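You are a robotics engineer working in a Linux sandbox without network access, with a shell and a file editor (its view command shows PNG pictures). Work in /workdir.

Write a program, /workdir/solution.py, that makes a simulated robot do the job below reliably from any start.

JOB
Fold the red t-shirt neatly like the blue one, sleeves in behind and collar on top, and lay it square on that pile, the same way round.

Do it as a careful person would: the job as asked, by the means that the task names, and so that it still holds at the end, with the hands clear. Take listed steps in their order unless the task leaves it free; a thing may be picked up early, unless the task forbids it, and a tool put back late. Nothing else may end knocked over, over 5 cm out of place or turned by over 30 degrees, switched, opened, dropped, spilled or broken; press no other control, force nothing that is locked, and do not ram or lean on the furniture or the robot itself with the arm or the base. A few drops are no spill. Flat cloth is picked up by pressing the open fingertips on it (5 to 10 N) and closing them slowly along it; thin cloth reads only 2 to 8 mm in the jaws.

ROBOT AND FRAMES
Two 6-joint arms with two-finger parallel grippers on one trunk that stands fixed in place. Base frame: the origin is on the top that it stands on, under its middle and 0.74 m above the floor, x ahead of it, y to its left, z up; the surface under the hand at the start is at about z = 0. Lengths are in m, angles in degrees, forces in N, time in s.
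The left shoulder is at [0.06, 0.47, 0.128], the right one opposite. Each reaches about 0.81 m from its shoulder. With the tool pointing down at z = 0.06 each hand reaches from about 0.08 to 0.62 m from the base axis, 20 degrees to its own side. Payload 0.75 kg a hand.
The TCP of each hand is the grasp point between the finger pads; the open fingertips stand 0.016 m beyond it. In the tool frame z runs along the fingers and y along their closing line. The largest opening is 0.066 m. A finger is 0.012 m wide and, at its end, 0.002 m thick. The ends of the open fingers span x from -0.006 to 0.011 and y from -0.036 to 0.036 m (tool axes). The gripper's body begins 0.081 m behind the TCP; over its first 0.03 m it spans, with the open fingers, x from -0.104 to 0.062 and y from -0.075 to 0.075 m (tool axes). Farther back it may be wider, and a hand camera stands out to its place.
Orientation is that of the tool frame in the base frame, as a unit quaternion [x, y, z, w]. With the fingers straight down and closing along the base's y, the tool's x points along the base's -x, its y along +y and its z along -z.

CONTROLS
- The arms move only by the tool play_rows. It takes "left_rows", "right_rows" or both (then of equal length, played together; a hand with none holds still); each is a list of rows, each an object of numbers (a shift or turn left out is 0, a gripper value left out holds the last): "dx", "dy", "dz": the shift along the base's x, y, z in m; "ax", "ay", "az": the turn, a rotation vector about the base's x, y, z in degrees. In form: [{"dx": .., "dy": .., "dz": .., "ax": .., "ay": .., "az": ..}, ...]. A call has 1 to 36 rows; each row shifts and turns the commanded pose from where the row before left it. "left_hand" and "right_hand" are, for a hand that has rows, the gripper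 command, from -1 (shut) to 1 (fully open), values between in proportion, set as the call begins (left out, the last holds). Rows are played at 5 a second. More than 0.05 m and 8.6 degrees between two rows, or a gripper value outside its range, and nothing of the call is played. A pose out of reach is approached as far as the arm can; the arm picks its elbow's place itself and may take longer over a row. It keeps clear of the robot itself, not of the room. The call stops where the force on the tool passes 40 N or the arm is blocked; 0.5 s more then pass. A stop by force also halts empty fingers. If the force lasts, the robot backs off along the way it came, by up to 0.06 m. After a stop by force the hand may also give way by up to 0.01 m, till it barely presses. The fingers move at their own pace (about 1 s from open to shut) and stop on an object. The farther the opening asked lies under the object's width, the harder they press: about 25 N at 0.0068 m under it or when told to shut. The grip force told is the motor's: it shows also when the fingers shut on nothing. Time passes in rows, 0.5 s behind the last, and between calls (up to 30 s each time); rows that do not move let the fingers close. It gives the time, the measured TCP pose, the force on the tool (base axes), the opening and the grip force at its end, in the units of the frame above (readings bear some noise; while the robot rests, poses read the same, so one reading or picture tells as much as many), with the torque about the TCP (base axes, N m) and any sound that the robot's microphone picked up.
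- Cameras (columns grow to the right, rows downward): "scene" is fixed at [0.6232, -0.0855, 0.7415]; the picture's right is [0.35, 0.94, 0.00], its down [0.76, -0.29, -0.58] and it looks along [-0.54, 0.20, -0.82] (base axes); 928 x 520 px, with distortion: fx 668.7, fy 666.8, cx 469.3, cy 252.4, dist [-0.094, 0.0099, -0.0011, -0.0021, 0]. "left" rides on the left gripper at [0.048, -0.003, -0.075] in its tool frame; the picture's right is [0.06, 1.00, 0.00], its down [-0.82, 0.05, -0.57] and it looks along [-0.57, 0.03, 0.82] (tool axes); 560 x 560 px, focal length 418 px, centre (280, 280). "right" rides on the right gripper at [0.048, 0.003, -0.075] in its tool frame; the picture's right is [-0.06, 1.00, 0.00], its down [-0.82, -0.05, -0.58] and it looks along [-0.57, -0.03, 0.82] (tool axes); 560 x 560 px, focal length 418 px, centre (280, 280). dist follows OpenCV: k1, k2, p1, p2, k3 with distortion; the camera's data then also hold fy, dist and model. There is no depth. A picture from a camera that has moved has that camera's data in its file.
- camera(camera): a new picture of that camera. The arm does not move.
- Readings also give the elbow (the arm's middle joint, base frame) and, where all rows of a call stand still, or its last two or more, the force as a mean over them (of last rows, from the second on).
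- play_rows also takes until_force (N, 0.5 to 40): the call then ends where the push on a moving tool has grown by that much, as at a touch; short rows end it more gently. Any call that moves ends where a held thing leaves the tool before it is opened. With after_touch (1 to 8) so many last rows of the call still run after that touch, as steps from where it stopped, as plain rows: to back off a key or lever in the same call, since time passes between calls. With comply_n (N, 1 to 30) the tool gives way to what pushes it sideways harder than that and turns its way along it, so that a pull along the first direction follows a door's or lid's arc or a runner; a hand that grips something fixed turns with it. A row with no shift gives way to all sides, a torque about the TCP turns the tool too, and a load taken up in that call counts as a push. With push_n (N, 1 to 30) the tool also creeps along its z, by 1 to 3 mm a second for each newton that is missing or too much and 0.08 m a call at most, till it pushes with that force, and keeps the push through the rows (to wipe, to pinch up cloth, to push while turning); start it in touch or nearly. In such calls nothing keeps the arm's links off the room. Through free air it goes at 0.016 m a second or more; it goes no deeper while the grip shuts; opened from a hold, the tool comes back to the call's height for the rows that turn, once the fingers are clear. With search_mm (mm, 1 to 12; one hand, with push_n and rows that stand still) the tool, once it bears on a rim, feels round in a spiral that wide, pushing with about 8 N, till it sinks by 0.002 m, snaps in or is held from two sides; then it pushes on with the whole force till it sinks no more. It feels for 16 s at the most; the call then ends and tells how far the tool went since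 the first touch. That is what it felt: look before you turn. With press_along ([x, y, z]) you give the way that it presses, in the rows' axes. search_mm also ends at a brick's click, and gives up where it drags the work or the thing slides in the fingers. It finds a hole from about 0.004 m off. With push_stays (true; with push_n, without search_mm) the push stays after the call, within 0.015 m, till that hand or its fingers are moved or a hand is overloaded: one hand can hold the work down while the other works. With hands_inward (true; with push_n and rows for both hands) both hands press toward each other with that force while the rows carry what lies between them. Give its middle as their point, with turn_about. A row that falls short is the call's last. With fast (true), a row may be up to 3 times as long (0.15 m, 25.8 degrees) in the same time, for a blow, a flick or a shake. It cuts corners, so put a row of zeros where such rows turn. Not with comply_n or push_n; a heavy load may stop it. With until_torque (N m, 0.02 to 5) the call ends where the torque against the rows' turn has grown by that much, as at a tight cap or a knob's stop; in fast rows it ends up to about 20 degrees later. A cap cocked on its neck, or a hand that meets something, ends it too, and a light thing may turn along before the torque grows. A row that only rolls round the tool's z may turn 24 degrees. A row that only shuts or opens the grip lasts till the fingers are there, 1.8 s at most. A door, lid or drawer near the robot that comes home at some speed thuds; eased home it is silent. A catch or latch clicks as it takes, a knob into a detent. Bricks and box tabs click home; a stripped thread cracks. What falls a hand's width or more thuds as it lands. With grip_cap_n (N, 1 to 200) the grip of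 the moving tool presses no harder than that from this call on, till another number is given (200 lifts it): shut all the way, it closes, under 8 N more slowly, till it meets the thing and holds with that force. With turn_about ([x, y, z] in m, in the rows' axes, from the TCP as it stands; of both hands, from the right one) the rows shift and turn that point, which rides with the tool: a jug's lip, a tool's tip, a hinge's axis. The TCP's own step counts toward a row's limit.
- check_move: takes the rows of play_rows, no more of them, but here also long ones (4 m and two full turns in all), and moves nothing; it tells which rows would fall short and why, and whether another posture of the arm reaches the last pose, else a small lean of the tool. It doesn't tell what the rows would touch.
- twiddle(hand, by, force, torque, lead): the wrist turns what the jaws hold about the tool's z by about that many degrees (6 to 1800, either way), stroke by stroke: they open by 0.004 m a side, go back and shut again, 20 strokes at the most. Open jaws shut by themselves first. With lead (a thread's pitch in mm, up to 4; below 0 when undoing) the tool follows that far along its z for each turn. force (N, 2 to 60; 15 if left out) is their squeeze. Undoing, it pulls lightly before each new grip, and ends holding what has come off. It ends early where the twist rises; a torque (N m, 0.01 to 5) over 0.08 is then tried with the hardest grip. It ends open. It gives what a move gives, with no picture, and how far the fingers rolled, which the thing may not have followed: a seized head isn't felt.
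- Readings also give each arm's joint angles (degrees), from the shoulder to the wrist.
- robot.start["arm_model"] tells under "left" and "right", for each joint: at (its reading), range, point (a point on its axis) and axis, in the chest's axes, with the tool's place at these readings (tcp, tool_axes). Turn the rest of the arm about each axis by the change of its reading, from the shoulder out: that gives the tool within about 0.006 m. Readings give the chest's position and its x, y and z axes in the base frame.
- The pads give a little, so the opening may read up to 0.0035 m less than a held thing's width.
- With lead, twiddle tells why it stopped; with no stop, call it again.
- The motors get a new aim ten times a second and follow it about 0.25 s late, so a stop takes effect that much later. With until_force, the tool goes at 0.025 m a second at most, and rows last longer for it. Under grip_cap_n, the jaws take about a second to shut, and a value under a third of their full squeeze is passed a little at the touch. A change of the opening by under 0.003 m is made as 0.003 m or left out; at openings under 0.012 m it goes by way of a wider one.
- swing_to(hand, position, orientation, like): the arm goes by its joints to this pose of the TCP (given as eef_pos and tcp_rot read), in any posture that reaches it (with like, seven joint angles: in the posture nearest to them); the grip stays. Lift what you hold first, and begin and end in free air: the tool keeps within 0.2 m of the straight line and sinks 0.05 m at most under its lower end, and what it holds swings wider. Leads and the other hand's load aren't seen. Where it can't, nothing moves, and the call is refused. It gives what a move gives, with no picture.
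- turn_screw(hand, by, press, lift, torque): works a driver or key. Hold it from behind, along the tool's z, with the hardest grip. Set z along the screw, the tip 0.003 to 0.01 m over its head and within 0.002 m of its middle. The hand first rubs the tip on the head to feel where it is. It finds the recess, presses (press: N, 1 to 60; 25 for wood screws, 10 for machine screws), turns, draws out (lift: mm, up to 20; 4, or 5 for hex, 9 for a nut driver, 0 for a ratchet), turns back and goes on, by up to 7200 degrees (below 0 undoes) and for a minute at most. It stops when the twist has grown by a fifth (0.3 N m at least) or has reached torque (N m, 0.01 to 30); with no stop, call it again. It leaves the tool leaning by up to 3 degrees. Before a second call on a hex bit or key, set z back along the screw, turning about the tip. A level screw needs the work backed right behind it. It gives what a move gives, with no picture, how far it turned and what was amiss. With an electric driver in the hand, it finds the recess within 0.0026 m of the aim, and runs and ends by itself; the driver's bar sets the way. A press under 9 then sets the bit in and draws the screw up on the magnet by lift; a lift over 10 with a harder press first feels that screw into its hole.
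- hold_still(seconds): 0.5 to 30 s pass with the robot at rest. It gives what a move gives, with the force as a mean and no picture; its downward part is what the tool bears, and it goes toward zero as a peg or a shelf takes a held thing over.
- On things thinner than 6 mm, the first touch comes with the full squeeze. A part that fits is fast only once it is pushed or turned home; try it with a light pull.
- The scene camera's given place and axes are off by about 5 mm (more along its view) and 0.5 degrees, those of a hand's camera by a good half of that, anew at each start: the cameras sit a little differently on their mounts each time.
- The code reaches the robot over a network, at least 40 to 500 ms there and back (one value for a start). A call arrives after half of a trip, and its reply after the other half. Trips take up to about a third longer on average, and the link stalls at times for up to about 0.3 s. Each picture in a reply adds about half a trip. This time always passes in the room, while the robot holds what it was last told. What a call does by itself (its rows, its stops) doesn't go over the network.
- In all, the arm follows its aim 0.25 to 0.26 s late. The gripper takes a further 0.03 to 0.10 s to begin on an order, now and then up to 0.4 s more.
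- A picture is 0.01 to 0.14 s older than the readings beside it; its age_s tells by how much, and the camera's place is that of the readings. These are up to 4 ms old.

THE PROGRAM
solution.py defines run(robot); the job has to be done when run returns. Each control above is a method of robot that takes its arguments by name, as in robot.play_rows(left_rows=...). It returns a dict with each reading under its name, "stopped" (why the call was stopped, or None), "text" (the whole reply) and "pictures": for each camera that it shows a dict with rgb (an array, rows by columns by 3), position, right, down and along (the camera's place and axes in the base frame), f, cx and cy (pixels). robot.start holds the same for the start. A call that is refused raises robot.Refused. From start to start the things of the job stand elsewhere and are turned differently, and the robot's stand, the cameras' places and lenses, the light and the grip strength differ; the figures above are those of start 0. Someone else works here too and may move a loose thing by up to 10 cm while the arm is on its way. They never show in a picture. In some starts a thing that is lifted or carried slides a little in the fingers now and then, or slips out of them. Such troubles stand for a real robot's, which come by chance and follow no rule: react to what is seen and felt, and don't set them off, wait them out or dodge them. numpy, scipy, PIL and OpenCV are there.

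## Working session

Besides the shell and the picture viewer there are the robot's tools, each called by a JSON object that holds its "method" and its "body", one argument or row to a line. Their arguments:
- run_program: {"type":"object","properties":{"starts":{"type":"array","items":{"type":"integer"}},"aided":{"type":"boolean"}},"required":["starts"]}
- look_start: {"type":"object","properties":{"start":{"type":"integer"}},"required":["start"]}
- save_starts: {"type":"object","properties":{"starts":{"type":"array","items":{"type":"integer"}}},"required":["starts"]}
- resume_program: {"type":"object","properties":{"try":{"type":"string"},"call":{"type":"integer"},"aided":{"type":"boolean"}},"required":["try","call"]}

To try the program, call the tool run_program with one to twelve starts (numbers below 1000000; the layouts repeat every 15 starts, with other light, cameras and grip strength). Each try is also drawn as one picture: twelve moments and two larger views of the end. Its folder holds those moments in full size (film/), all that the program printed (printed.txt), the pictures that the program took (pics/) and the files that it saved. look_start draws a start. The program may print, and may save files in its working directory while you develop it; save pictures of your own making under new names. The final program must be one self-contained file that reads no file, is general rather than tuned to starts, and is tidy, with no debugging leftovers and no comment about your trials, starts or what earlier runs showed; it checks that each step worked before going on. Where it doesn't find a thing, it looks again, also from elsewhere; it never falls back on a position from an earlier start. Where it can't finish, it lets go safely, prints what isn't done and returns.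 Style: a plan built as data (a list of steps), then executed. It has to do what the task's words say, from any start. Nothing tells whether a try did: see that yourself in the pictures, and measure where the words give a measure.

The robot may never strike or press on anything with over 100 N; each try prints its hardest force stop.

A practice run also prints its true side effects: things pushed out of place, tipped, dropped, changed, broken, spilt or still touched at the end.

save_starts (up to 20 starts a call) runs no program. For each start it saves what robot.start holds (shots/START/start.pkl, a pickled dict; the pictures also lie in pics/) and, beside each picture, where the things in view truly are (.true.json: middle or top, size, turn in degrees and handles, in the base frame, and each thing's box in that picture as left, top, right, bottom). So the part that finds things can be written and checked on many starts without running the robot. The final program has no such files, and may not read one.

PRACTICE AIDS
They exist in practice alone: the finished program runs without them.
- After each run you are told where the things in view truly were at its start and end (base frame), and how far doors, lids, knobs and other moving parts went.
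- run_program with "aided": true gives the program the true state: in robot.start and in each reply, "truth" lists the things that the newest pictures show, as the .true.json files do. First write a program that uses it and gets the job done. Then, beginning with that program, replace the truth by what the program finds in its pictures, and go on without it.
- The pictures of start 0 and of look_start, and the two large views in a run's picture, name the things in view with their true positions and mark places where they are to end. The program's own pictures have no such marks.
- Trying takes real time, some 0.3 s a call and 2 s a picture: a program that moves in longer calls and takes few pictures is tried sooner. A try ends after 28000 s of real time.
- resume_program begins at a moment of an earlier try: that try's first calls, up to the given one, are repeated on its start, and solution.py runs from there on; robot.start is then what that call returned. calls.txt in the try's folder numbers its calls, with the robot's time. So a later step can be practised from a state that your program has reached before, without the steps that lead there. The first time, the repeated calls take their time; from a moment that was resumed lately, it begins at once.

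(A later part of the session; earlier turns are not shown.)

```bash
cd /workdir && cat src/d_arms.py src/e_carry.py
```

```text
# ---------------------------------------------------------------- moving

PARKED = {hand: np.array([0.33, 0.3 * SIDE[hand], 0.33, 0, 10, 0]) for hand in HANDS}


def pinch_pose(hand, spot, yaw, slant=0.0, floor=0.0, leeway=60):
    """The reachable pose, jaws level and nearest to this yaw and slant, with the fingertips on a spot."""
    options = itertools.product(range(-leeway, leeway + 1, 5), range(-45, 46, 3))
    for twist, lean in sorted(options, key=lambda option: 1.5 * option[0] ** 2 + (option[1] - slant) ** 2):
        pose = np.r_[spot, floor, yaw + twist, way(yaw + twist) * lean]
        if not (strain(hand, pose) or strain(hand, shifted(pose, up=0.05)) or meets_trunk(pose)):
            return pose
    raise Trouble("the place is out of reach")


def yaws_for(hand, spot, closing):
    """The yaws, within the wrist's roll, at which the jaws close along that heading."""
    out = heading(spot - SHOULDER[hand][:2])
    nearest = wrap(closing + 90 - out, 180)
    return [out + roll for roll in (nearest, nearest - 180, nearest + 180) if abs(roll) < 160]


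def view_pose(hand, target, both):
    """A high pose whose camera sees the target between the open fingers."""
    out = unit(target - SHOULDER[hand][:2])
    place = np.r_[SHOULDER[hand][:2] + 0.4 * out, 0.48 if both else 0.44]
    if both:
        place[1] = SIDE[hand] * max(SIDE[hand] * place[1], 0.07)
    sight = unit(np.r_[target, -0.09] - place)
    below = np.r_[SIDE[hand] * Y if both else -out, 0]
    below = unit(below - sight * (below @ sight))
    return as_pose(hand, place, Rotation.align_vectors([sight, below], [[-0.74, 0, 0.672], [-0.672, 0, -0.74]])[0])


def kept_apart(poses, gap=0.02):
    """The poses, within reach and with the wrists leant away from each other as needed."""
    poses = {hand: within_reach(hand, pose) for hand, pose in poses.items()}
    for _ in range(25):
        if len(poses) < 2 or gap_between(poses) > gap:
            break
        across = unit(poses["left"][:2] - poses["right"][:2])
        poses = {hand: within_reach(hand, poses[hand] - np.r_[0, 0, 0, 0, 2 * SIDE[hand] * across]) for hand in HANDS}
    return poses


def subdivided(route, step, turn):
    """The route with enough poses between for the given shift and turn a row."""
    fine = route[:1]
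    for start, end in zip(route, route[1:]):
        change = {hand: end[hand] - start[hand] for hand in start}
        count = int(np.ceil(max(max(np.linalg.norm(c[:3]) / step, (abs(c[3]) + np.linalg.norm(c[4:])) / turn, 1)
                                for c in change.values())))
        fine += [{hand: start[hand] + change[hand] * (k + 1) / count for hand in start} for k in range(count)]
    return fine


class Calibration:
    """How far the hands truly are from where they are read, learnt from the corrections of their cameras.

    The unknowns are, for each arm, six joint offsets and the turn and shift of the camera on
    its mount, and then the shift, turn and scale of the chart against the base frame.
    """

    ARM_DOUBT = np.r_[np.radians([1, 0.2, 0.2, 3, 2, 3, 0.2, 0.2, 0.2]), [0.002] * 3]
    CHART_DOUBT = 0.005, 0.005, 0.01, 0.005
    NOISE = np.repeat([np.radians(0.15), 0.0007], 3)

    def __init__(self):
        self.weights = np.diag(np.r_[self.ARM_DOUBT, self.ARM_DOUBT, self.CHART_DOUBT] ** -2)
        self.evidence, self.values = np.zeros((2, len(self.weights)))

    @staticmethod
    def effects(hand, pose, on_camera):
        """How each unknown turns the hand or its camera about the TCP, and shifts it."""
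        (wrist, elbow, _, _), tool, tcp, up = posture(hand, pose), attitude(pose).as_matrix(), on_tool(pose, TCP), np.eye(3)[2]
        level, forearm = unit(np.cross(up, wrist)), unit(wrist - elbow)
        axes = np.array([up, level, level, forearm, unit(np.cross(forearm, tool[:, 2])), tool[:, 2]])
        levers = tcp - SHOULDER[hand] - [0 * up, 0 * up, elbow, wrist, wrist, wrist]
        arm = np.c_[np.c_[axes, np.cross(axes, levers)].T, np.kron(np.eye(2), tool) * on_camera]
        chart = np.c_[np.eye(6)[:, 3:5], np.r_[up, np.cross(up, tcp)], np.r_[0 * up, tcp]]
        return np.hstack([arm * (hand == other) for other in HANDS] + [chart])

    def learn(self, hand, pose, fix):
        rows = self.effects(hand, pose, True) / self.NOISE[:, None]
        self.weights += rows.T @ rows
        self.evidence += rows.T @ (fix / self.NOISE)
        self.values = np.linalg.solve(self.weights, self.evidence)
        note("cal", np.degrees(self.values[:6]).round(1), np.degrees(self.values[12:18]).round(1), "res", (rows @ self.values - fix / self.NOISE).round(1))

    def error(self, hand, pose, on_camera=False):
        return self.effects(hand, pose, on_camera) @ self.values

    def true_pose(self, hand, read):
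        turn, shift = self.error(hand, read).reshape(2, 3)
        pose = as_pose(hand, on_tool(read, TCP) + shift, Rotation.from_rotvec(turn) * attitude(read))
        return np.r_[pose[:3], read[3] + wrap(pose[3] - read[3]), pose[4:]]

    def as_read(self, hand, pose):
        read = pose
        for _ in range(6):
            read = read + pose - self.true_pose(hand, read)
        return read


class Arms:
    """Plays routes, which are lists of {hand: pose}."""

    def __init__(self, robot):
        self.robot, self.reading = robot, robot.start
        self.shut = dict.fromkeys(HANDS, False)
        self.calibration = Calibration()

    def read(self, hand):
        return as_pose(hand, np.array(self.reading[hand + "_eef_pos"]), Rotation.from_quat(self.reading[hand + "_tcp_rot"]))

    def pose(self, hand):
        return self.calibration.true_pose(hand, self.read(hand))

    def moved(self, hands, across=(0, 0), up=0.0):
        return {hand: shifted(self.pose(hand), across, up) for hand in hands}

    def raised(self, hands, z):
        return {hand: shifted(self.pose(hand), up=max(0, z - self.pose(hand)[2])) for hand in hands}

    def holds(self, hand, thickness=0.001):
        return self.shut[hand] and self.reading[hand + "_width"] > thickness

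    def view(self, camera, picture=None):
        picture = picture or self.robot.camera(camera=camera)["pictures"][camera]
        if camera not in HANDS:
            return View(picture)
        view = View(picture, self.reading[camera + "_eef_pos"], self.reading[camera + "_width"])
        view.fix = self.calibration.error(camera, self.read(camera), on_camera=True)
        return view

    def play(self, route, step=0.045, turn=8, opening=None, pause=0, **options):
        hands = list(route[0])
        route = [{hand: self.calibration.as_read(hand, pose) for hand, pose in kept_apart(poses, 0.01).items()} for poses in route]
        route = [{hand: self.read(hand) for hand in hands}] + route
        route = route[:1] + [kept_apart(poses, 0.01) for poses in subdivided(route, step, turn)[1:]]
        limit = 3 if options.get("fast") else 1
        route = subdivided(route, 0.047 * limit, 8.5 * limit) + route[-1:] * pause
        for first in range(0, len(route) - 1, 36):
            part, call = route[first:first + 37], dict(options)
            for hand in hands:
                call[hand + "_rows"] = [self.row(a[hand], b[hand]) for a, b in zip(part, part[1:])]
                if opening is not None:
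                    call[hand + "_hand"], self.shut[hand] = 2 * opening / WIDE_OPEN - 1, opening == 0
            self.reading = self.robot.play_rows(**call)
            if self.reading["stopped"] and "until_force" not in options:
                raise Trouble(self.reading["stopped"])
            if any(np.linalg.norm(self.read(hand)[:3] - part[-1][hand][:3]) > 0.06 for hand in hands):
                raise Trouble("a hand did not get where it was sent")

    @staticmethod
    def row(start, end):
        shift = on_tool(end, TCP) - on_tool(start, TCP)
        turn = (attitude(end) * attitude(start).inv()).as_rotvec(degrees=True)
        return dict(zip(("dx", "dy", "dz", "ax", "ay", "az"), np.r_[shift.round(6), turn.round(3)].tolist()))

    def park(self, hands):
        hands = [hand for hand in hands if np.linalg.norm((self.pose(hand) - PARKED[hand])[:3]) > 0.05]
        if hands:
            self.play([self.raised(hands, 0.2), {hand: PARKED[hand] for hand in hands}], step=0.07, turn=16, fast=True)

    def hover(self, grasps, opening):
        above = [{hand: shifted(pose, up=z) for hand, pose in grasps.items()} for z in (0.16, 0.06)]
        self.play([self.raised(grasps, 0.15), kept_apart(above[0])], step=0.06, turn=14, opening=opening, fast=True)
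        self.play(above[1:], step=0.035)

    def press(self, grasps, push):
        """Sets the fingertips down and pushes till they bear and sink no more."""
        self.play([{hand: shifted(pose, up=0.01) for hand, pose in grasps.items()}], step=0.02)
        for _ in range(5):
            before = self.moved(grasps)
            self.play([before], pause=2, push_n=push, press_along=[0, 0, -1])
            if all(before[hand][2] - self.pose(hand)[2] < 0.002 and self.reading[hand + "_force"][2] > 0.8 * push for hand in grasps):
                break

    def rub(self, route, push):
        """Sets the fingertips down at the route's start and takes them along it with that push."""
        self.press(route[0], push)
        for poses in route[1:]:
            poses = {hand: shifted(pose, up=self.pose(hand)[2] - pose[2]) for hand, pose in poses.items()}
            self.play([poses], step=0.012, push_n=push, press_along=[0, 0, -1])
            expect(all(np.linalg.norm((self.pose(hand) - poses[hand])[:2]) < 0.03 for hand in poses), "the fingers are stuck")

    def pinch(self, grasps, push):
        self.press(grasps, push)
        self.play([self.moved(grasps)], opening=0)

    def skim(self, route, z):
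        """Takes one hand's fingertips along a route just above the table, in strokes that hold the height."""
        hand, = route[0]
        strokes = route[:1] + subdivided(route[:2], 0.03, 8) + subdivided(route[1:-1:VAR.get("every", 2)] + route[-1:], VAR.get("stroke", 0.08), 15)[1:]
        for count, poses in enumerate(strokes):
            self.play([{hand: shifted(poses[hand], up=z)}], step=0.012, **({} if count > 3 and VAR.get("quick") and self.pose(hand)[2] > 0.007 else dict(until_force=16)))
            behind, above = np.linalg.norm((self.pose(hand) - poses[hand])[:2]), self.pose(hand)[2] - z
            expect(behind < 0.09, "the fingers are stuck")
            expect(above < 0.003 or self.reading[hand + "_force"][2] < 8, "the fingers bear on something")
            z += 0.002 * (behind > 0.015 and above < 0)

    def let_go(self, hands, ahead, opening=0.02):
        """Opens a little and wipes the pinched ridge flat on the way out."""
        self.play([self.moved(hands)], opening=opening)
        self.play([self.moved(hands, ahead * 0.03, 0.012), self.moved(hands, ahead * 0.05, 0.08)])
# ---------------------------------------------------------------- carrying with two hands

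class Station(collections.namedtuple("Station", "middle z spin tilt span inward", defaults=(0, 0 * X, None, 10))):
    """Where two hands hold the line between their pinches; with no inward, they lean as at the pinch."""

    def poses(self, grasps):
        line = (grasps["left"] - grasps["right"])[:2]
        along, span = turned(unit(line), self.spin), self.span or np.linalg.norm(line) - 0.003
        poses = {}
        for hand, grasp in grasps.items():
            lean = turned(grasp[4:], self.spin) if self.inward is None else -SIDE[hand] * along * self.inward
            poses[hand] = np.r_[self.middle + SIDE[hand] * along * span / 2, self.z, grasp[3] + self.spin, self.tilt + lean]
        return poses


class Swing(collections.namedtuple("Swing", "goals angle z tilt")):
    """Where two pinches are when they have gone so far along an arch, which stands at height z, to their goals."""

    def poses(self, grasps):
        back, up = way(self.angle)
        poses = {}
        for hand, grasp in grasps.items():
            half = (self.goals[hand] - grasp[:2]) / 2
            height = self.z + VAR.get("arch", 0.75) * up * np.linalg.norm(half)
            poses[hand] = grasp + np.r_[half * (1 - back), height, 0, -unit(half) * self.tilt]
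        return poses


def choose_grasps(spots, legs, inward, closing=None):
    """Pinches at two spots, by default across the line between them, that leave the wrists the most room."""
    along = unit(spots["left"] - spots["right"])
    closing = heading(along) + 90 if closing is None else heading(closing)
    options = []
    for yaws in itertools.product(*(yaws_for(hand, spots[hand], closing) for hand in HANDS)):
        for lean in range(inward, 46, 3):
            grasps = {hand: pinch_pose(hand, spots[hand], yaw, -SIDE[hand] * lean * (along @ way(yaw)))
                      for hand, yaw in zip(HANDS, yaws)}
            if gap_between(grasps) > 0.015:
                route = [grasps] + [at.poses(grasps) for leg in legs for at in leg]
                rolls = np.abs([[posture(hand, poses[hand])[3] for hand in HANDS] for poses in route]).max(0)
                if rolls.max() < 185:
                    options.append((rolls.sum() + 20 * np.maximum(rolls - 155, 0).sum() + 3 * lean, grasps))
                break
    expect(options, "there is no room for both hands")
    return min(options, key=lambda option: option[0])[1]


def between_hands(a, b):
    """Two spots, each given to the hand on its side."""
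    return dict(zip(HANDS, sorted((a, b), key=lambda spot: -spot[1])))


def span_of(spots):
    return np.linalg.norm(spots["left"] - spots["right"])


def spin_to(spots, up):
    """The turn that brings the line between two spots square to a direction."""
    return wrap(heading(up) + 90 - heading(spots["left"] - spots["right"]))


# ---------------------------------------------------------------- pushing with one hand

def pushing_route(box, goal, up, run_up):
    """Fingertip poses that push a box toward a goal and a heading, as far as one hand can with its fingertips leading."""
    quarter = round(heading(turned(goal - box.middle, -heading(box.up))) / 90)
    ahead, behind = turned(box.up, 90 * quarter), (box.length, box.width)[quarter % 2] / 2 + 0.008
    travel, aside = turned(goal - box.middle, -heading(ahead))
    course = turned((1, np.clip(1.15 * aside / max(travel, 0.001), -0.35, 0.35)), heading(ahead))
    spin = np.clip(wrap(heading(up) - heading(box.up)), -100 * travel, 100 * travel)

    def stroke(hand):
        yaw = heading(ahead) if quarter % 2 else yaws_for(hand, box.middle - ahead * behind, heading(ahead) + 90)[0]
        with contextlib.suppress(Trouble):
            for part in np.linspace(0, 1, 2 + int(travel / 0.04)):
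                spot = box.middle + course * travel * part - turned(course * behind + ahead * run_up * (part == 0), spin * part)
                pose = pinch_pose(hand, spot, yaw + spin * part, 12 * (way(yaw) @ ahead), leeway=0)
                expect(-4 < pose[4:] @ ahead < 25, "the fingers would not meet the box low enough")
                yield {hand: pose}

    return max((list(stroke(hand)) for hand in sorted(HANDS, key=lambda hand: -SIDE[hand] * goal[1])), key=len)
```

```bash
cd /workdir && cat src/f_job.py
```

```text
# ---------------------------------------------------------------- the job

SLEEVE_SPAN = 0.425     # between pinches at the two sleeve ends
BODY_WIDTH = 0.29
NECK_WIDTH = 0.092
PILE_HEIGHT = 0.041
PILE_RIM = 0.004        # the rounded edge of a folded shirt, which its patch of colour leaves out
COLLAR_SHOWS = 0.52     # seam score from which a front neckline counts as seen
TOLERANCE = 0.025       # for the size and the edges of the folded shirt

# How to pinch: the jaws' opening, the way into the cloth from the edge, what the jaws should hold, and the push.
Pinch = collections.namedtuple("Pinch", "opening inward thickness push", defaults=(0 * X, 0.001, 6))


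class Eyes:
    """Finds patches of colour with the hand cameras, tied together by a chart of the table's grain."""

    def __init__(self, arms):
        self.arms = arms
        self.grain, self.cover = np.zeros((2, *TABLE.shape), np.float32)
        self.squint = collections.defaultdict(lambda: np.zeros(2))  # how far a camera looks beside its aim

    def views_of(self, target, hands):
        arms, charted = self.arms, self.cover.any()
        arms.park([hand for hand in HANDS if hand not in hands])
        poses = {hand: view_pose(hand, target - self.squint[hand, len(hands)], len(hands) == 2) for hand in hands}
        arms.play([arms.raised(hands, 0.15), poses], step=0.07, turn=16, opening=WIDE_OPEN, fast=True)
        cameras = hands if charted else (*hands, "scene")
        views = [arms.view(camera) for camera in cameras]
        for camera, view, ties in zip(cameras, views, register(views, self.grain / np.maximum(self.cover, 1) if charted else None)):
            if ties >= 20:
                grain = view.grain() * (self.cover < 4)
                self.grain += grain
                self.cover += grain != 0
                if camera in HANDS:
                    arms.calibration.learn(camera, arms.read(camera), view.fix)
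        for hand, view in zip(hands, views):
            self.squint[hand, len(hands)] = np.clip(self.squint[hand, len(hands)] + view.aim() - target, -0.08, 0.08)
        return views[:len(hands)]

    def find(self, colour, z, places, hands=HANDS):
        """Looks at the places in turn, and aims anew until all of the patch has been seen."""
        for target in places:
            views = []
            for _ in range(4):
                if len(hands) == 2:
                    target = np.clip(target, (0.2, -0.3), (0.5, 0.3))
                views += self.views_of(target, hands)
                shape = Shape(views, colour, z)
                if shape.whole or not shape.found:
                    break
                hidden = shape.unseen[np.argmax(np.linalg.norm(shape.unseen - shape.middle, axis=1))]
                target = shape.middle + 0.4 * (hidden - shape.middle)
            if shape.found:
                return shape
        raise Missed(f"the {colour} shirt is not to be seen")


class Job:
    """What is known about the table, the steps that work on it and the measures that check them."""

    def __init__(self, robot):
        self.arms = Arms(robot)
        self.eyes = Eyes(self.arms)
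        self.shirt = None                   # the red shape, until it is touched
        self.bench = np.array([0.34, 0.0])  # the middle of the free part of the table
        self.meeting = None                 # the place there to which the pile is fetched
        self.room = (-0.3, 0.3)             # how far that part goes along y
        self.whereabouts = self.bench       # where the red shirt should be
        self.up = X                         # from its hem to its collar
        self.folded_side = -X               # from its middle to the first side fold
        self.lies = "as found"              # how it was last put down in spreading it
        self.face_down = False
        self.pile = self.home = None        # the pile's box now, and before it was fetched
        self.pile_top = None                # the shape of the uppermost shirt on it
        self.seat = None                    # shift and turn of the pile under the red shirt
        self.misses = 0                     # how often the present step has been begun in vain

    # ------------------------------------------------------------ looking and measuring

    def look(self, z=0.005):
        if self.shirt is None:
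            self.shirt = self.eyes.find("red", z, [self.whereabouts] + [self.bench + y * Y for y in (0, -0.3, 0.3)])
        elif self.shirt.z != z:
            self.shirt = Shape(self.shirt.views, "red", z)
        self.whereabouts = self.shirt.middle
        return self.shirt

    def look_at_pile(self, guess):
        hand = "left" if guess[1] > 0 else "right"
        places = [guess] + [np.array([0.4, y * SIDE[hand]]) for y in (0.3, 0.6, 0.1)]
        if self.seat:
            self.pile_top = top = self.eyes.find("red", PILE_HEIGHT + 0.015, places, [hand])
            box = top.squared_box(self.pile.up)
            shift, turn = self.seat
            self.pile = self.pile._replace(middle=box.middle + turned(shift, heading(box.up)), up=turned(box.up, turn))
        else:
            self.pile_top = top = self.eyes.find("blue", PILE_HEIGHT - 0.01, places, [hand])
            expect(top.whole and top.area > 0.02, "the blue shirt is partly hidden", Missed)
            box = top.tightest_box(X)
            ups = [turned(box.up, angle) for angle in (0, 90, 180, 270)]
            up = max(ups, key=lambda up: up @ self.pile.up if self.pile else top.collar(up, box.middle)[1])
            self.pile = top.box(up, PILE_RIM)
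        note("pile", self.pile)

    def lane(self, y, right, left):
        """The y nearest to this one that keeps so far from the things on the right and on the left."""
        return np.clip(y, self.room[0] + right, self.room[1] - left)

    def hem(self):
        """The middle of the hem, the way up the shirt from there, and the body's width."""
        shirt = self.look()
        for turn in (0, 20, -20, 40, -40):
            middle, down, uneven = shirt.edge(shirt.middle, turned(-self.up, turn), 0.09)
            sides = [shirt.edge(middle - down * 0.08, turned(down, angle), 0.05) for angle in (90, -90)]
            across = unit(sides[0][1] - sides[1][1])
            width = (sides[0][0] - sides[1][0]) @ across
            note("hem", middle, down, uneven, width, [side[1:] for side in sides], shirt.area)
            square = all(abs(side[1] @ down) < 0.25 for side in sides) and max(uneven, sides[0][2], sides[1][2]) < 0.02
            if square and abs(width - BODY_WIDTH) < 0.035:
                return middle + turned(down, 90) * (((sides[0][0] + sides[1][0]) / 2 - middle) @ across), -down, width
        raise Trouble("the hem does not lie straight")

    def front(self):
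        """The middles of the hem and of the neckline, and the width, of the shirt that lies open, front up."""
        middle, self.up, width = self.hem()
        collar, clarity = self.shirt.collar(self.up, middle)
        expect((self.shirt.farthest(self.up) - middle) @ self.up > 1.2 * BODY_WIDTH, "the top of the shirt is turned in")
        self.face_down = clarity < COLLAR_SHOWS
        note("clarity", clarity)
        expect(not self.face_down, "the front of the collar does not show")
        return middle, collar, width

    def lies_even(self):
        middle, collar, width = self.front()
        across, top, slack = turned(self.up, 90), self.shirt.farthest(self.up), 0.006 * self.misses
        drops = [(top - self.shirt.rim_from(middle + across * width * side, self.up)) @ self.up for side in (0.4, -0.4)]
        note("front", "skew", (collar - middle) @ across, drops)
        expect(max(drops) < 0.055 + slack and abs((collar - middle) @ across) < 0.02 + slack, "the shirt lies askew")
        expect(BODY_WIDTH - width < 0.015 + 2 * slack, "the shirt lies in folds")

    def first_fold(self):
        """The middle of the folded edge, the way across the shirt from there, and how far off the neck lies."""
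        shirt, half = self.look(), self.pile.width / 2
        edge, outward, uneven = shirt.edge(shirt.tightest_box(X).middle, self.folded_side, 0.12)
        self.up = turned(outward, 90) * np.sign(turned(outward, 90) @ self.up)
        seam, beyond, _ = shirt.edge(edge - self.up * 0.1 - outward * 0.1, -outward, 0.06)
        waist = (edge - seam) @ outward - BODY_WIDTH / 2
        neck = (edge - shirt.farthest(self.up - 0.25 * outward)) @ outward - NECK_WIDTH / 2
        note("side1", edge, outward, uneven, "waist", waist, "neck", neck, "taper", beyond @ self.up)
        expect(uneven < 0.025 and abs(beyond @ self.up) < 0.25 and abs(waist - half) < 0.022, "the first side fold is crooked")
        return edge, -outward, np.clip(neck, waist - 0.02, waist + 0.025)

    def neat(self, box, fill):
        """Checks that the folded shirt is as wide as the pile and fills its box."""
        note("neat", box.middle, heading(box.up), box[2:], "fill", self.shirt.area / box.length / box.width)
        expect(abs(box.width - self.pile.width) < TOLERANCE, "the folded shirt is not as wide as the pile")
        expect(self.shirt.area > fill * box.length * box.width, "the folded shirt is not square")
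        return box

    def strip(self):
        return self.neat(self.look(0.01).tightest_box(self.up), 0.8)

    def packet(self, floor=0.0):
        shirt = self.look(floor + 0.015)
        box = self.neat(shirt.squared_box(self.up), 0.78)
        self.up = box.up
        expect(abs(box.length - self.pile.length) < TOLERANCE, "the folded shirt is not as long as the pile")
        return box

    def room_made(self):
        middle, up, _, _ = self.packet()
        gap = self.shirt.farthest(-X)[0] - self.meeting[0] - self.pile.length / 2
        expect(gap > 0.016 and abs(middle[1] - self.meeting[1]) < 0.04 and abs(heading(up)) < 12 + 6 * self.misses, "the shirt is in the pile's way")

    def pile_in_line(self):
        expect(abs(self.pile.middle[0] - self.meeting[0]) < 0.032, "the pile would run into the shirt")

    def pile_near(self):
        expect(all(abs(self.pile.middle - self.meeting) < (0.028, 0.04)), "the pile is not within reach")

    def on_pile(self):
        self.pile_top, pile = self.look(PILE_HEIGHT + 0.015), self.pile
        box = self.pile_top.squared_box(self.up)
        self.seat = turned(pile.middle - box.middle, -heading(box.up)), heading(pile.up) - heading(box.up)
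        self.packet(PILE_HEIGHT)
        square, blue = self.shirt.box(pile.up), Shape(self.shirt.views, "blue", PILE_HEIGHT)
        beside = turned(square.middle - pile.middle, -heading(pile.up))
        collar, clarity = self.shirt.collar(box.up, box.middle)
        bare = box.beyond(blue.outline)
        note("laid", beside, heading(box.up) - heading(pile.up), square[2:], "collar", (collar - box.middle) @ turned(box.up, 90), clarity, "bare", bare.min(), bare.max())
        expect(clarity > 0.8 * COLLAR_SHOWS and abs((collar - box.middle) @ turned(box.up, 90)) < TOLERANCE, "the collar is not in the middle")
        expect(max(abs(beside) + abs(np.subtract(square[2:], pile[2:])) / 2) < TOLERANCE, "the shirt is not square on the pile")
        expect(not bare.min() < TOLERANCE < bare.max(), "the pile is not under the shirt")

    def pile_home(self):
        if self.home:
            note("home", self.pile.middle - self.home.middle, heading(self.pile.up) - heading(self.home.up))
            expect(np.linalg.norm(self.pile.middle - self.home.middle) < min(0.01 + 0.005 * self.misses, 0.035), "the pile is not in its place")
        self.home = None

    # ------------------------------------------------------------ handling

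    def inset(self, depth):
        """How far inside an edge to pinch: deeper after each miss."""
        return depth + 0.003 * min(self.misses, 3)

    def approach(self, shape, poses, opening):
        self.arms.hover(poses, opening)
        if self.misses < 2:
            expect(not any(shape.has_moved(self.arms.view(hand)) for hand in poses), "something has been moved", Missed)

    def take(self, grasps, pinch):
        """Pinches the shirt; a hand that has caught too little of it pinches again, farther in."""
        arms, shirt, self.shirt = self.arms, self.shirt, None
        grasps = {hand: pose + np.r_[0, 0, 0, 0, VAR.get("cant", 2) * pinch.inward] for hand, pose in grasps.items()}
        self.approach(shirt, grasps, pinch.opening)
        arms.pinch(grasps, pinch.push)
        again = {hand: shifted(pose, 0.007 * pinch.inward) for hand, pose in grasps.items() if not arms.holds(hand, pinch.thickness)}
        if again and pinch.inward.any():
            arms.play([arms.moved(again)], opening=pinch.opening)
            arms.play([{hand: shifted(pose, up=0.035) for hand, pose in again.items()}])
            arms.pinch(again, pinch.push)
        if not all(map(arms.holds, grasps)):
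            arms.let_go(grasps, 0 * X, pinch.opening)
            raise Missed("a pinch caught no cloth")

    def carry(self, grasps, pinch, legs, ahead, release=0.02, step=0.04):
        """Pinches with both hands, takes them along the legs' stations and lets go."""
        self.take(grasps, pinch)
        note(VAR.get("peek") == TAG[0] and [self.arms.view(c) for c in HANDS] and "" or "")
        for leg in legs:
            self.arms.play([kept_apart(at.poses(grasps)) for at in leg], step=step, pause=2 if leg[-1].z > 0.2 else 0)
            expect(all(map(self.arms.holds, HANDS)), "the cloth slipped out")
            note(VAR.get("peek") == TAG[0] and [self.arms.view(c) for c in (*HANDS, "scene")] and "" or "")
        self.arms.let_go(HANDS, ahead, release)

    def fold_over(self, spots, pinch, goals, ahead, thickness, inward):
        """Takes two spots of an edge over the shirt and lays them down at their goals."""
        legs = [[Swing(goals, angle, 0.004 + thickness * angle / 180, tilt) for angle, tilt in leg]
                for leg in (((25, 0), (50, 0), (80, 0)), ((110, 10), (135, 20), (160, 25), (180, 25)))]
        self.carry(choose_grasps(spots, legs, inward, ahead), pinch, legs, ahead, step=0.032)

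    def slide(self, middle, apart, goal, spin, opening):
        """Presses on the shirt to both sides of its middle and slides that to the goal, turned by spin."""
        route = [{} for _ in range(2 + int(abs(spin) / 25))]
        for hand, arm in between_hands(apart, -apart).items():
            yaw = heading(goal + turned(arm, spin) - SHOULDER[hand][:2]) - spin
            for part, poses in zip(np.linspace(0, 1, len(route)), route):
                poses[hand] = pinch_pose(hand, middle + (goal - middle) * part + turned(arm, spin * part), yaw + spin * part)
        route = [kept_apart(poses) for poses in route]
        shirt, self.shirt = self.shirt, None
        self.approach(shirt, route[0], opening)
        self.arms.rub(route, 4)
        self.up, self.whereabouts = turned(self.up, spin), goal

    def trail(self, hand):
        """Lets the shirt hang from one hand and draws it out on the free table."""
        self.arms.park([other for other in HANDS if other != hand])
        side, y, here = SIDE[hand], self.bench[1], self.arms.pose(hand)
        if self.home:
            places = [(0.54, self.lane(-0.05, 0.16, 0.24), z) for z in (0.45, 0.06)]
        else:
            places = [(0.53, y + side * 0.2, 0.6), (0.22, y - side * 0.14, 0.08), (0.17, y - side * 0.19, 0.015)]
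        route = [{hand: np.r_[place, here[3], 0, 0]} for place in [(*here[:2], 0.3)] + places]
        self.whereabouts = np.mean(places, axis=0)[:2]
        self.arms.play(route[:2], step=0.04, pause=4)
        self.arms.play(route[2:], step=0.04)
        self.arms.let_go([hand], 0 * X, 0.04)

    def draw_out(self, spot, floor=0.0):
        hand = "left" if spot[1] + self.bench[1] > 0 else "right"
        self.arms.park([other for other in HANDS if other != hand])
        self.take({hand: pinch_pose(hand, spot, heading(spot - SHOULDER[hand][:2]), floor=floor)}, Pinch(0.032))
        self.trail(hand)

    def free_hands(self):
        """Lays down what the hands still hold and lifts them."""
        holding = sorted(filter(self.arms.holds, HANDS), key=lambda hand: -SIDE[hand] * self.bench[1])[:1]
        others = [hand for hand in HANDS if hand not in holding]
        self.arms.play([self.arms.moved(others)], opening=WIDE_OPEN)
        self.arms.play([self.arms.raised(others, 0.15)])
        for hand in holding:
            self.trail(hand)

    def push_pile(self, goals, up):
        """Slides the pile by its lowest shirt toward the first of the goals for which a hand gets behind it."""
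        run_up = 0.022 + 0.003 * self.misses
        routes = [route for route in (pushing_route(self.pile, goal, up, run_up) for goal in goals) if len(route) > 1]
        expect(routes, "no hand gets behind the pile")
        route = routes[0]
        (hand, start), = route[0].items()
        back = unit((start - route[-1][hand])[:2])
        self.arms.park([other for other in HANDS if other != hand])
        with contextlib.suppress(Trouble):
            self.approach(self.pile_top, route[0], WIDE_OPEN)
            self.arms.skim(route, 0.011)
        reached = self.pile.middle + (self.arms.pose(hand) - start)[:2] + back * run_up
        self.arms.play([self.arms.moved([hand], back * 0.02, 0.012), self.arms.moved([hand], back * 0.03, 0.1)])
        self.look_at_pile(reached)

    # ------------------------------------------------------------ steps

    def survey(self):
        first = [self.arms.view(camera, picture) for camera, picture in self.arms.robot.start["pictures"].items()]
        red = max((Shape([view], "red", 0.02) for view in first), key=lambda shape: shape.area)
        self.shirt, self.whereabouts = None, red.middle if red.found else self.bench
        views = self.look().views
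        blue = max((Shape([view], "blue", PILE_HEIGHT) for view in views), key=lambda shape: shape.area)
        self.look_at_pile(blue.middle if blue.found else np.array([0.4, -0.4]))
        bare = np.any([np.any(view.from_above(("wood", "red")), axis=0) for view in views + self.pile_top.views], axis=0)
        things = TABLE.xy[morph(~bare, cv2.MORPH_OPEN, 4) & (abs(TABLE.xy[..., 0] - 0.36) < 0.17)][:, 1]
        y = self.shirt.middle[1]
        self.room = things[things < y - 0.1].max(initial=-0.6), things[things > y + 0.1].min(initial=0.6)
        self.bench = np.array([0.34, self.lane(-0.05 if self.room[0] < -0.26 else 0.05, 0.25, 0.255)])
        self.meeting = np.array([0.295, self.lane(np.sign(self.pile.middle[1]) * 0.1, 0.18, 0.24)])

    def room_to_work(self):
        note("room", self.room, self.bench)
        expect(self.room[1] - self.room[0] > SLEEVE_SPAN, "there is no room to spread the shirt")

    def clear_bench(self):
        """After a setback: takes the shirt off the fetched pile and pushes that back."""
        if self.home:
            self.seat = None
            shirt = self.look(PILE_HEIGHT)
            cells = TABLE.xy[morph(shirt.mask, cv2.MORPH_ERODE, 6)]
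            beyond = self.pile.beyond(cells)
            if beyond.min() < 0:
                self.draw_out(cells[beyond.argmin()], PILE_HEIGHT)
            self.look_at_pile(self.pile.middle)
            self.shirt = None
            self.return_pile()

    def stretch_out(self, spots, span, away=False):
        """Lifts the shirt by two spots, draws them so far apart and lays it out, toward the robot or away from it."""
        spin, y = spin_to(spots, X), self.lane(self.bench[1], 0.25, 0.28)
        if away:
            path = (0.3, 0.32, 30), (0.25, 0.31, 30), (0.27, 0.266, 30), (0.43, 0.106, 30), (0.51, 0.045, 8)
        else:
            path = (0.45, 0.32, 30), (0.5, 0.31, 30), (0.48, 0.266, 30), (0.28, 0.066, 30), (0.21, 0.016, 30)
        spans = max(0.29, span_of(spots) - 0.01), span, span - 0.003, span - 0.003, span - (0.015 if away else 0.003)
        stations = [Station((x, y), z, spin, span=wide, inward=lean) for (x, z, lean), wide in zip(path, spans)]
        legs = [Station(sum(spots.values()) / 2, 0.11, inward=24)] + stations[:2], stations[2:]
        self.carry(choose_grasps(spots, legs, 24), Pinch(0.045), legs, 0 * X, release=0.04)
        self.whereabouts, self.up, self.face_down = np.array([0.38 if away else 0.34, y]), X if away else -X, not away

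    def spread(self):
        """Stretches the shirt between the sleeve ends that stick out, or else works toward them tip by tip."""
        shirt = self.look(0.008)
        rim = shirt.outline
        if self.lies == "as found":
            lines = rim[:, None] - rim
            tips = rim[list(np.unravel_index(np.argmax(np.linalg.norm(lines, axis=2) + 0.15 * lines[..., 1]), lines.shape[:2]))]
        else:
            reach = np.min([np.linalg.norm(rim - SHOULDER[hand][:2], axis=1) for hand in HANDS], axis=0)
            far = rim[np.argmax(rim[:, 0] - 5 * np.maximum(reach - 0.69, 0))]
            tips = far, shirt.farthest_from(far)
        first, second = (shirt.inside_tip(tip, self.inset(0.015 if self.lies == "as found" else 0.009)) for tip in tips)
        spots = between_hands(first, second)
        span = span_of(spots)
        note("tips", self.lies, span, shirt.area)
        if self.lies == "as found":
            self.stretch_out(spots, SLEEVE_SPAN, away=True)
            self.lies = "anyhow"
        elif self.lies == "stretched" and shirt.area > 0.062:
            self.stretch_out(spots, SLEEVE_SPAN)
        elif self.lies == "drawn by a tip" and span > 0.36:
            self.stretch_out(spots, min(span + 0.03, max(span, SLEEVE_SPAN)))
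            self.lies = "stretched"
        else:
            self.draw_out(first)
            self.lies = "drawn out" if self.lies == "anyhow" else "drawn by a tip"

    def lay_flat(self):
        """Hangs the shirt from its hem corners and lays it out, turned over if it lies face down."""
        middle, up, _ = self.hem()
        self.lies = "anyhow"
        y, across = self.bench[1], turned(up, 90)
        corners = (self.shirt.rim_from(middle + up * 0.016, side) - up * 0.016 - side * VAR.get("in0", 0.015) for side in (across, -across))
        spots = between_hands(*(corner + up * self.inset(VAR.get("deep0", 0.013)) for corner in corners))
        spin, span = spin_to(spots, X), span_of(spots) - VAR.get("slack0", 0.002)
        back = np.sign(up[0]) * (-1 if self.face_down else 1)
        lift = [Station(middle + up * 0.03, 0.065), Station((0.345 - np.sign(up[0]) * 0.015, y), 0.255, span=span)]
        lift += [Station((0.345 + back * out, y), 0.385, spin, span=span) for out in (0.11, 0.205)]
        tilt = X * (30 * max(back, 0) if self.face_down else VAR.get("tilt0", -20) * back)
        lay = [Station((0.345 + back * out, y), z, spin, part * tilt, span)
               for out, z, part in ((0.172, 0.348, 0), (-0.13, 0.055, 0.7), (-0.187, 0.008, 1))]
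        self.carry(choose_grasps(spots, [lift, lay], 12), Pinch(VAR.get("op0", 0.048), up, VAR.get("thin0", 0.0023)), [lift, lay], -back * X * VAR.get("wipe0", 1), VAR.get("rel0", 0.02))
        self.up, self.face_down, self.whereabouts = back * X, False, self.bench

    def fold_first_side(self):
        """Hangs the shirt from one fold line, turns it crosswise and lays it face down with that side on top."""
        middle, collar, width = self.front()
        up = unit(collar - middle)
        hands = HANDS if self.bench[1] > 0 else HANDS[::-1]
        side = turned(up, -90 * SIDE[hands[0]] * np.sign(up[0]))
        inside = (middle + collar) / 2 + side * (self.pile.width / 2)
        high, low = (self.shirt.rim_from(inside - side * gathered, end) - end * self.inset(0.026)
                     for end, gathered in ((up, 0), (-up, (BODY_WIDTH - width) / 2)))
        spots = dict(zip(hands, (high, low)))
        spin = spin_to(spots, X)
        ahead = -X * np.sign(turned(side, spin)[0])
        start, centre = (low + high) / 2, np.array([0.35, self.lane(0.02 * SIDE[hands[0]], 0.22, 0.27)])
        top, end = centre - ahead * 0.205, centre + ahead * VAR.get("end1", 0.155)
        lift = [Station(start - side * 0.02, 0.065), Station((start + centre * X) / 2, 0.285),
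                Station(centre * (1, 0.5), 0.38, spin * 0.3), Station(centre, 0.38, spin * 0.65),
                Station(centre - ahead * 0.11, 0.38, spin), Station(top, 0.372, spin)]
        lay = [Station(top + ahead * 0.01, 0.32, spin), Station(top + ahead * VAR.get("knee", 0.065), 0.235, spin),
               Station(end - ahead * VAR.get("low", 0.06), 0.055, spin, -15 * ahead), Station(end - ahead * 0.01, 0.009, spin, -VAR.get("tilt1", 30) * ahead)]
        legs = [[at._replace(span=span_of(spots) + VAR.get("taut1", 0.013)) for at in leg] for leg in (lift, lay)]
        self.carry(choose_grasps(spots, legs, 0), Pinch(0.05), legs, ahead * 0.7)
        self.up, self.folded_side, self.whereabouts = turned(up, spin), ahead, centre

    def fold_second_side(self):
        """Folds the other side over by its hem corner and the end of its sleeve."""
        edge, out, neck = self.first_fold()
        corner, cuff = (self.shirt.inside_tip(self.shirt.farthest(out + lean * self.up), self.inset(0.018)) for lean in (-1, 0.4))
        hinge = edge @ out + self.pile.width + 0.6 * (neck - self.pile.width / 2) + VAR.get("wide2", 0.008)
        spots = between_hands(corner, cuff)
        goals = between_hands(corner - 2 * out * max(corner @ out - hinge + VAR.get("taper", 0.012), VAR.get("least", 0.04)), cuff - 2 * out * (cuff @ out - hinge))
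        self.fold_over(spots, Pinch(0.036, -out), goals, -out, 0.006, 6)
        self.whereabouts = edge + out * neck

    def turn_lengthwise(self):
        """Turns the strip on the table till its collar points to the robot."""
        middle, self.up, length, _ = self.strip()
        goal = np.array([0.32, self.lane(0.0, 0.18, 0.23)])
        self.slide(middle, self.up * (length / 2 - 0.05), goal, wrap(180 - heading(self.up)), WIDE_OPEN)

    def spots_at_end(self, box, end, depth, inset):
        """Two spots so deep inside one end of the folded shirt and so far from its sides."""
        inside = box.middle + end * (box.length / 2 - 0.06)
        left, right = (self.shirt.edge(inside, turned(end, angle), 0.03)[0] for angle in (90, -90))
        half = turned(end, 90) * max(np.linalg.norm(left - right) / 2 - inset, 0.056)
        pair = [(left + right) / 2 + side for side in (half, -half)]
        out = np.mean([(self.shirt.rim_from(spot, end) - spot) @ end for spot in pair]) - self.inset(depth)
        return between_hands(*(spot + end * out for spot in pair))

    def fold_across(self):
        """Folds the shoulders over on to the hem."""
        middle, down, length, _ = box = self.strip()
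        spots = self.spots_at_end(box, down, VAR.get("deep3", 0.018), VAR.get("inset3", 0.022))
        landing = self.spots_at_end(box, -down, VAR.get("land", 0.032), 0.03)
        shift = (sum(landing.values()) - sum(spots.values())) / 2
        goals = {hand: spot + shift for hand, spot in spots.items()}
        self.fold_over(spots, Pinch(VAR.get("op3", 0.046), -down, VAR.get("thin3", 0.0027)), goals, -down * VAR.get("wipe3", 1), 0.012, 0)
        self.up, self.whereabouts = -down, middle - down * length / 4

    def slide_aside(self):
        """Slides the folded shirt beyond the place where the pile is to stand."""
        middle, up, length, _ = self.packet()
        goal = self.meeting + X * (self.pile.length / 2 + 0.051 + length / 2)
        self.slide(middle, 0.05 * turned(up, 90), goal, -heading(up), 0.02)

    def line_up_pile(self):
        """Brings the pile so near the robot that it will pass the folded shirt."""
        self.look_at_pile(self.pile.middle)
        self.home = self.home or self.pile
        beside = np.sign(self.pile.middle[1] - self.meeting[1]) * (self.pile.width + 0.027)
        self.push_pile([self.meeting + (0.01, beside)], X)

    def fetch_pile(self):
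        self.push_pile([self.meeting], X)

    def lay_on_pile(self):
        """Lifts the folded edge and draws the shirt up on to the pile by it."""
        self.shirt = None
        box, pile = self.packet(), self.pile
        spots = self.spots_at_end(box, -box.up, VAR.get("deep", 0.011), VAR.get("inset", 0.024))
        start, spin = sum(spots.values()) / 2, spin_to(spots, pile.up)
        creep = VAR.get("creep", 0.02) * (self.home.middle - pile.middle)
        end = pile.middle - creep - pile.up * (box.length / 2 - VAR.get("gather", 0.027))

        def station(place, z, spin, tilt):
            return Station(place, PILE_HEIGHT + z, spin, tilt * pile.up, span_of(spots) - VAR.get("slack", 0.002), None)

        high = VAR.get("high", 0.09)
        top = station(0.6 * start + 0.4 * end, high, spin, 20)
        legs = [[station(start - pile.up * 0.005, -0.01, 0, 0)], [station(start - pile.up * 0.02, 0.025, 0.3 * spin, 5)], [top], [top],
                [station(end + pile.up * 0.08, 0.08, spin, 20)], [station(end + pile.up * 0.04, 0.045, spin, 20)], [station(end, 0.015, spin, 20)]]
        self.carry(choose_grasps(spots, legs, 0), Pinch(0.04, box.up, 0.0035, 8), legs, -pile.up, step=0.02, release=0.025)
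        self.up, self.whereabouts = pile.up, pile.middle

    def return_pile(self):
        """Pushes the pile out into line with its place and then home; on a long way it halts short, to aim anew."""
        home, here = self.home.middle, self.pile.middle
        out, along = home - here
        goals = [here + (out + 0.008) * X] if out > 0.025 else []
        goals.append(home + (0.008, -0.12 * np.sign(along)) if abs(along) > 0.2 else home)
        if out > 0.035:
            goals.append(np.array([home[0], self.meeting[1]]))
        with contextlib.suppress(Trouble):
            self.push_pile(goals, self.home.up)
```

```bash
cd /workdir && cat src/g_plan.py; cat dev/build.py; cat dev/exp.py; cat dev/ed.py; ls dev
```

```text
# ---------------------------------------------------------------- the plan
# A step whose check fails is done again up to "repeats" times; any other setback
# leads back to clearing the bench and spreading the shirt anew.

Step = collections.namedtuple("Step", "goal action check repeats")
PLAN = [
    Step("find the shirt and the pile", Job.survey, Job.room_to_work, 3),
    Step("clear the bench", Job.clear_bench, Job.pile_home, 8),
    Step("spread the shirt", Job.spread, Job.hem, 0),
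    Step("lay it flat, front up", Job.lay_flat, Job.lies_even, 4),
    Step("fold one side and sleeve behind", Job.fold_first_side, Job.first_fold, 0),
    Step("fold the other side and sleeve behind", Job.fold_second_side, Job.strip, 0),
    Step("turn the shirt lengthwise", Job.turn_lengthwise, Job.strip, 0),
    Step("fold it in half, collar on top", Job.fold_across, Job.packet, 0),
    Step("make room for the pile", Job.slide_aside, Job.room_made, 2),
    Step("line the pile up", Job.line_up_pile, Job.pile_in_line, 4),
    Step("slide the pile to where both hands reach it", Job.fetch_pile, Job.pile_near, 5),
    Step("lay the shirt square on the pile", Job.lay_on_pile, Job.on_pile, 0),
    Step("slide the pile back to its place", Job.return_pile, Job.pile_home, 8),
]
RESTART, LAST = 1, len(PLAN) - 1
MOST_MISSES = 6
PATIENCE = 1500  # s of the robot's time after which the job is not begun anew


def attempt(job, step, setbacks):
    """Does a step until its check passes; gives the last setback if it never does."""
    job.misses = 0
    while True:
        acted = False
        note(TAG.__setitem__(0, step.action.__name__.replace("_", "")) or "begin")
        try:
            step.action(job)
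            acted = True
            step.check(job)
            return None
        except setbacks as setback:
            note("SETBACK", setback, "")
            with contextlib.suppress(*setbacks):
                job.free_hands()
            job.misses += 1
            harmless = isinstance(setback, Missed) and not acted
            if job.misses > (MOST_MISSES if harmless else step.repeats * acted):
                job.lies = job.lies if acted else "anyhow"
                return setback


def run(robot):
    job, done = Job(robot), 0
    setbacks = (Trouble, robot.Refused)
    while done < len(PLAN):
        setback = attempt(job, PLAN[done], setbacks)
        if setback is None:
            done += 1
        elif RESTART < done < LAST and job.arms.reading["t"] < VAR.get("patience", PATIENCE):
            done = RESTART
        else:
            if job.home and done < LAST:
                attempt(job, PLAN[LAST], setbacks)
            undone = PLAN[done:] if job.home else PLAN[done:LAST]
            print(f"Stopped, as {setback}. Not done: " + "; ".join(step.goal for step in undone) + ".")
            break
    with contextlib.suppress(*setbacks):
        job.arms.park(HANDS)
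import glob,sys,pickle,re,numpy as np
parts=[open(f).read() for f in sorted(glob.glob('/workdir/src/*.py'))]
if len(sys.argv)>1:
    K={tuple(float(x) for x in np.round(pickle.load(open(f,'rb'))['left_eef_pos'],4)):int(f.split('/')[-2]) for f in glob.glob('/workdir/shots/*/start.pkl')}
    parts+=[open('/workdir/dev/hook.py').read(),'KEYS='+repr(K)+'\n']+[open('/workdir/dev/'+f).read() for f in sys.argv[1:]]
s='\n\n'.join(parts)
if len(sys.argv)==1:
    s=re.sub(r'(?m)^ *note\(.*\n','',s); s=re.sub(r'VAR\.get\("\w+", ([^()]*)\)',r'\1',s); assert 'VAR' not in s and 'note(' not in s
compile(s,'s','exec'); open('/workdir/solution.py','w').write(s)
TABLE_OF_VARS = {'all': dict(wall=2200),
 15: dict(wipe3=.7), 16: dict(), 18: dict(tilt0=0, wipe0=0, rel0=.05), 19: dict(low=.11, wipe3=.7), 20: dict(low=.11), 21: dict(tilt0=0),
 24: dict(low=.11, wipe3=.7), 26: dict(), 27: dict(tilt0=0, knee=.1), 28: dict(tilt0=0, wipe0=0, rel0=.05, low=.11), 29: dict(end1=.125, low=.09), 23: dict(tilt0=0, end1=.125, low=.09, wipe3=.7)}
def halt(self): raise Enough
PLAN.insert(9, Step("halt", halt, lambda job: 0, 0)); LAST += 1
def sub(f,a,b):
    f=F.get(f,f); s=open(f).read(); assert s.count(a)==1,(f,a,s.count(a)); open(f,'w').write(s.replace(a,b))
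def between(f,a,b,new):
    f=F.get(f,f); s=open(f).read(); i=s.index(a); j=s.index(b,i) if b else len(s); open(f,'w').write(s[:i]+new+s[j:])
import glob
F={f.split('/')[-1][0]:f for f in glob.glob('/workdir/src/*.py')}
base.py
base0.py
build.py
cal.py
cal2.py
cal3.py
calvals.pk
col.py
cross.py
ed.py
even.py
exp.py
exp2.py
fake.py
hook.py
land.py
lib.py
mont.py
near.py
pinches.py
push.py
pw.py
pw2.py
raw.py
replay.py
res.py
s1.sh
servo.py
shove.py
skew.py
steps.py
stick.py
strips.py
sum.py
t1.py
t2.py
t3.py
t4.py
t5.py
t6.py
top.py
vis0.py
```

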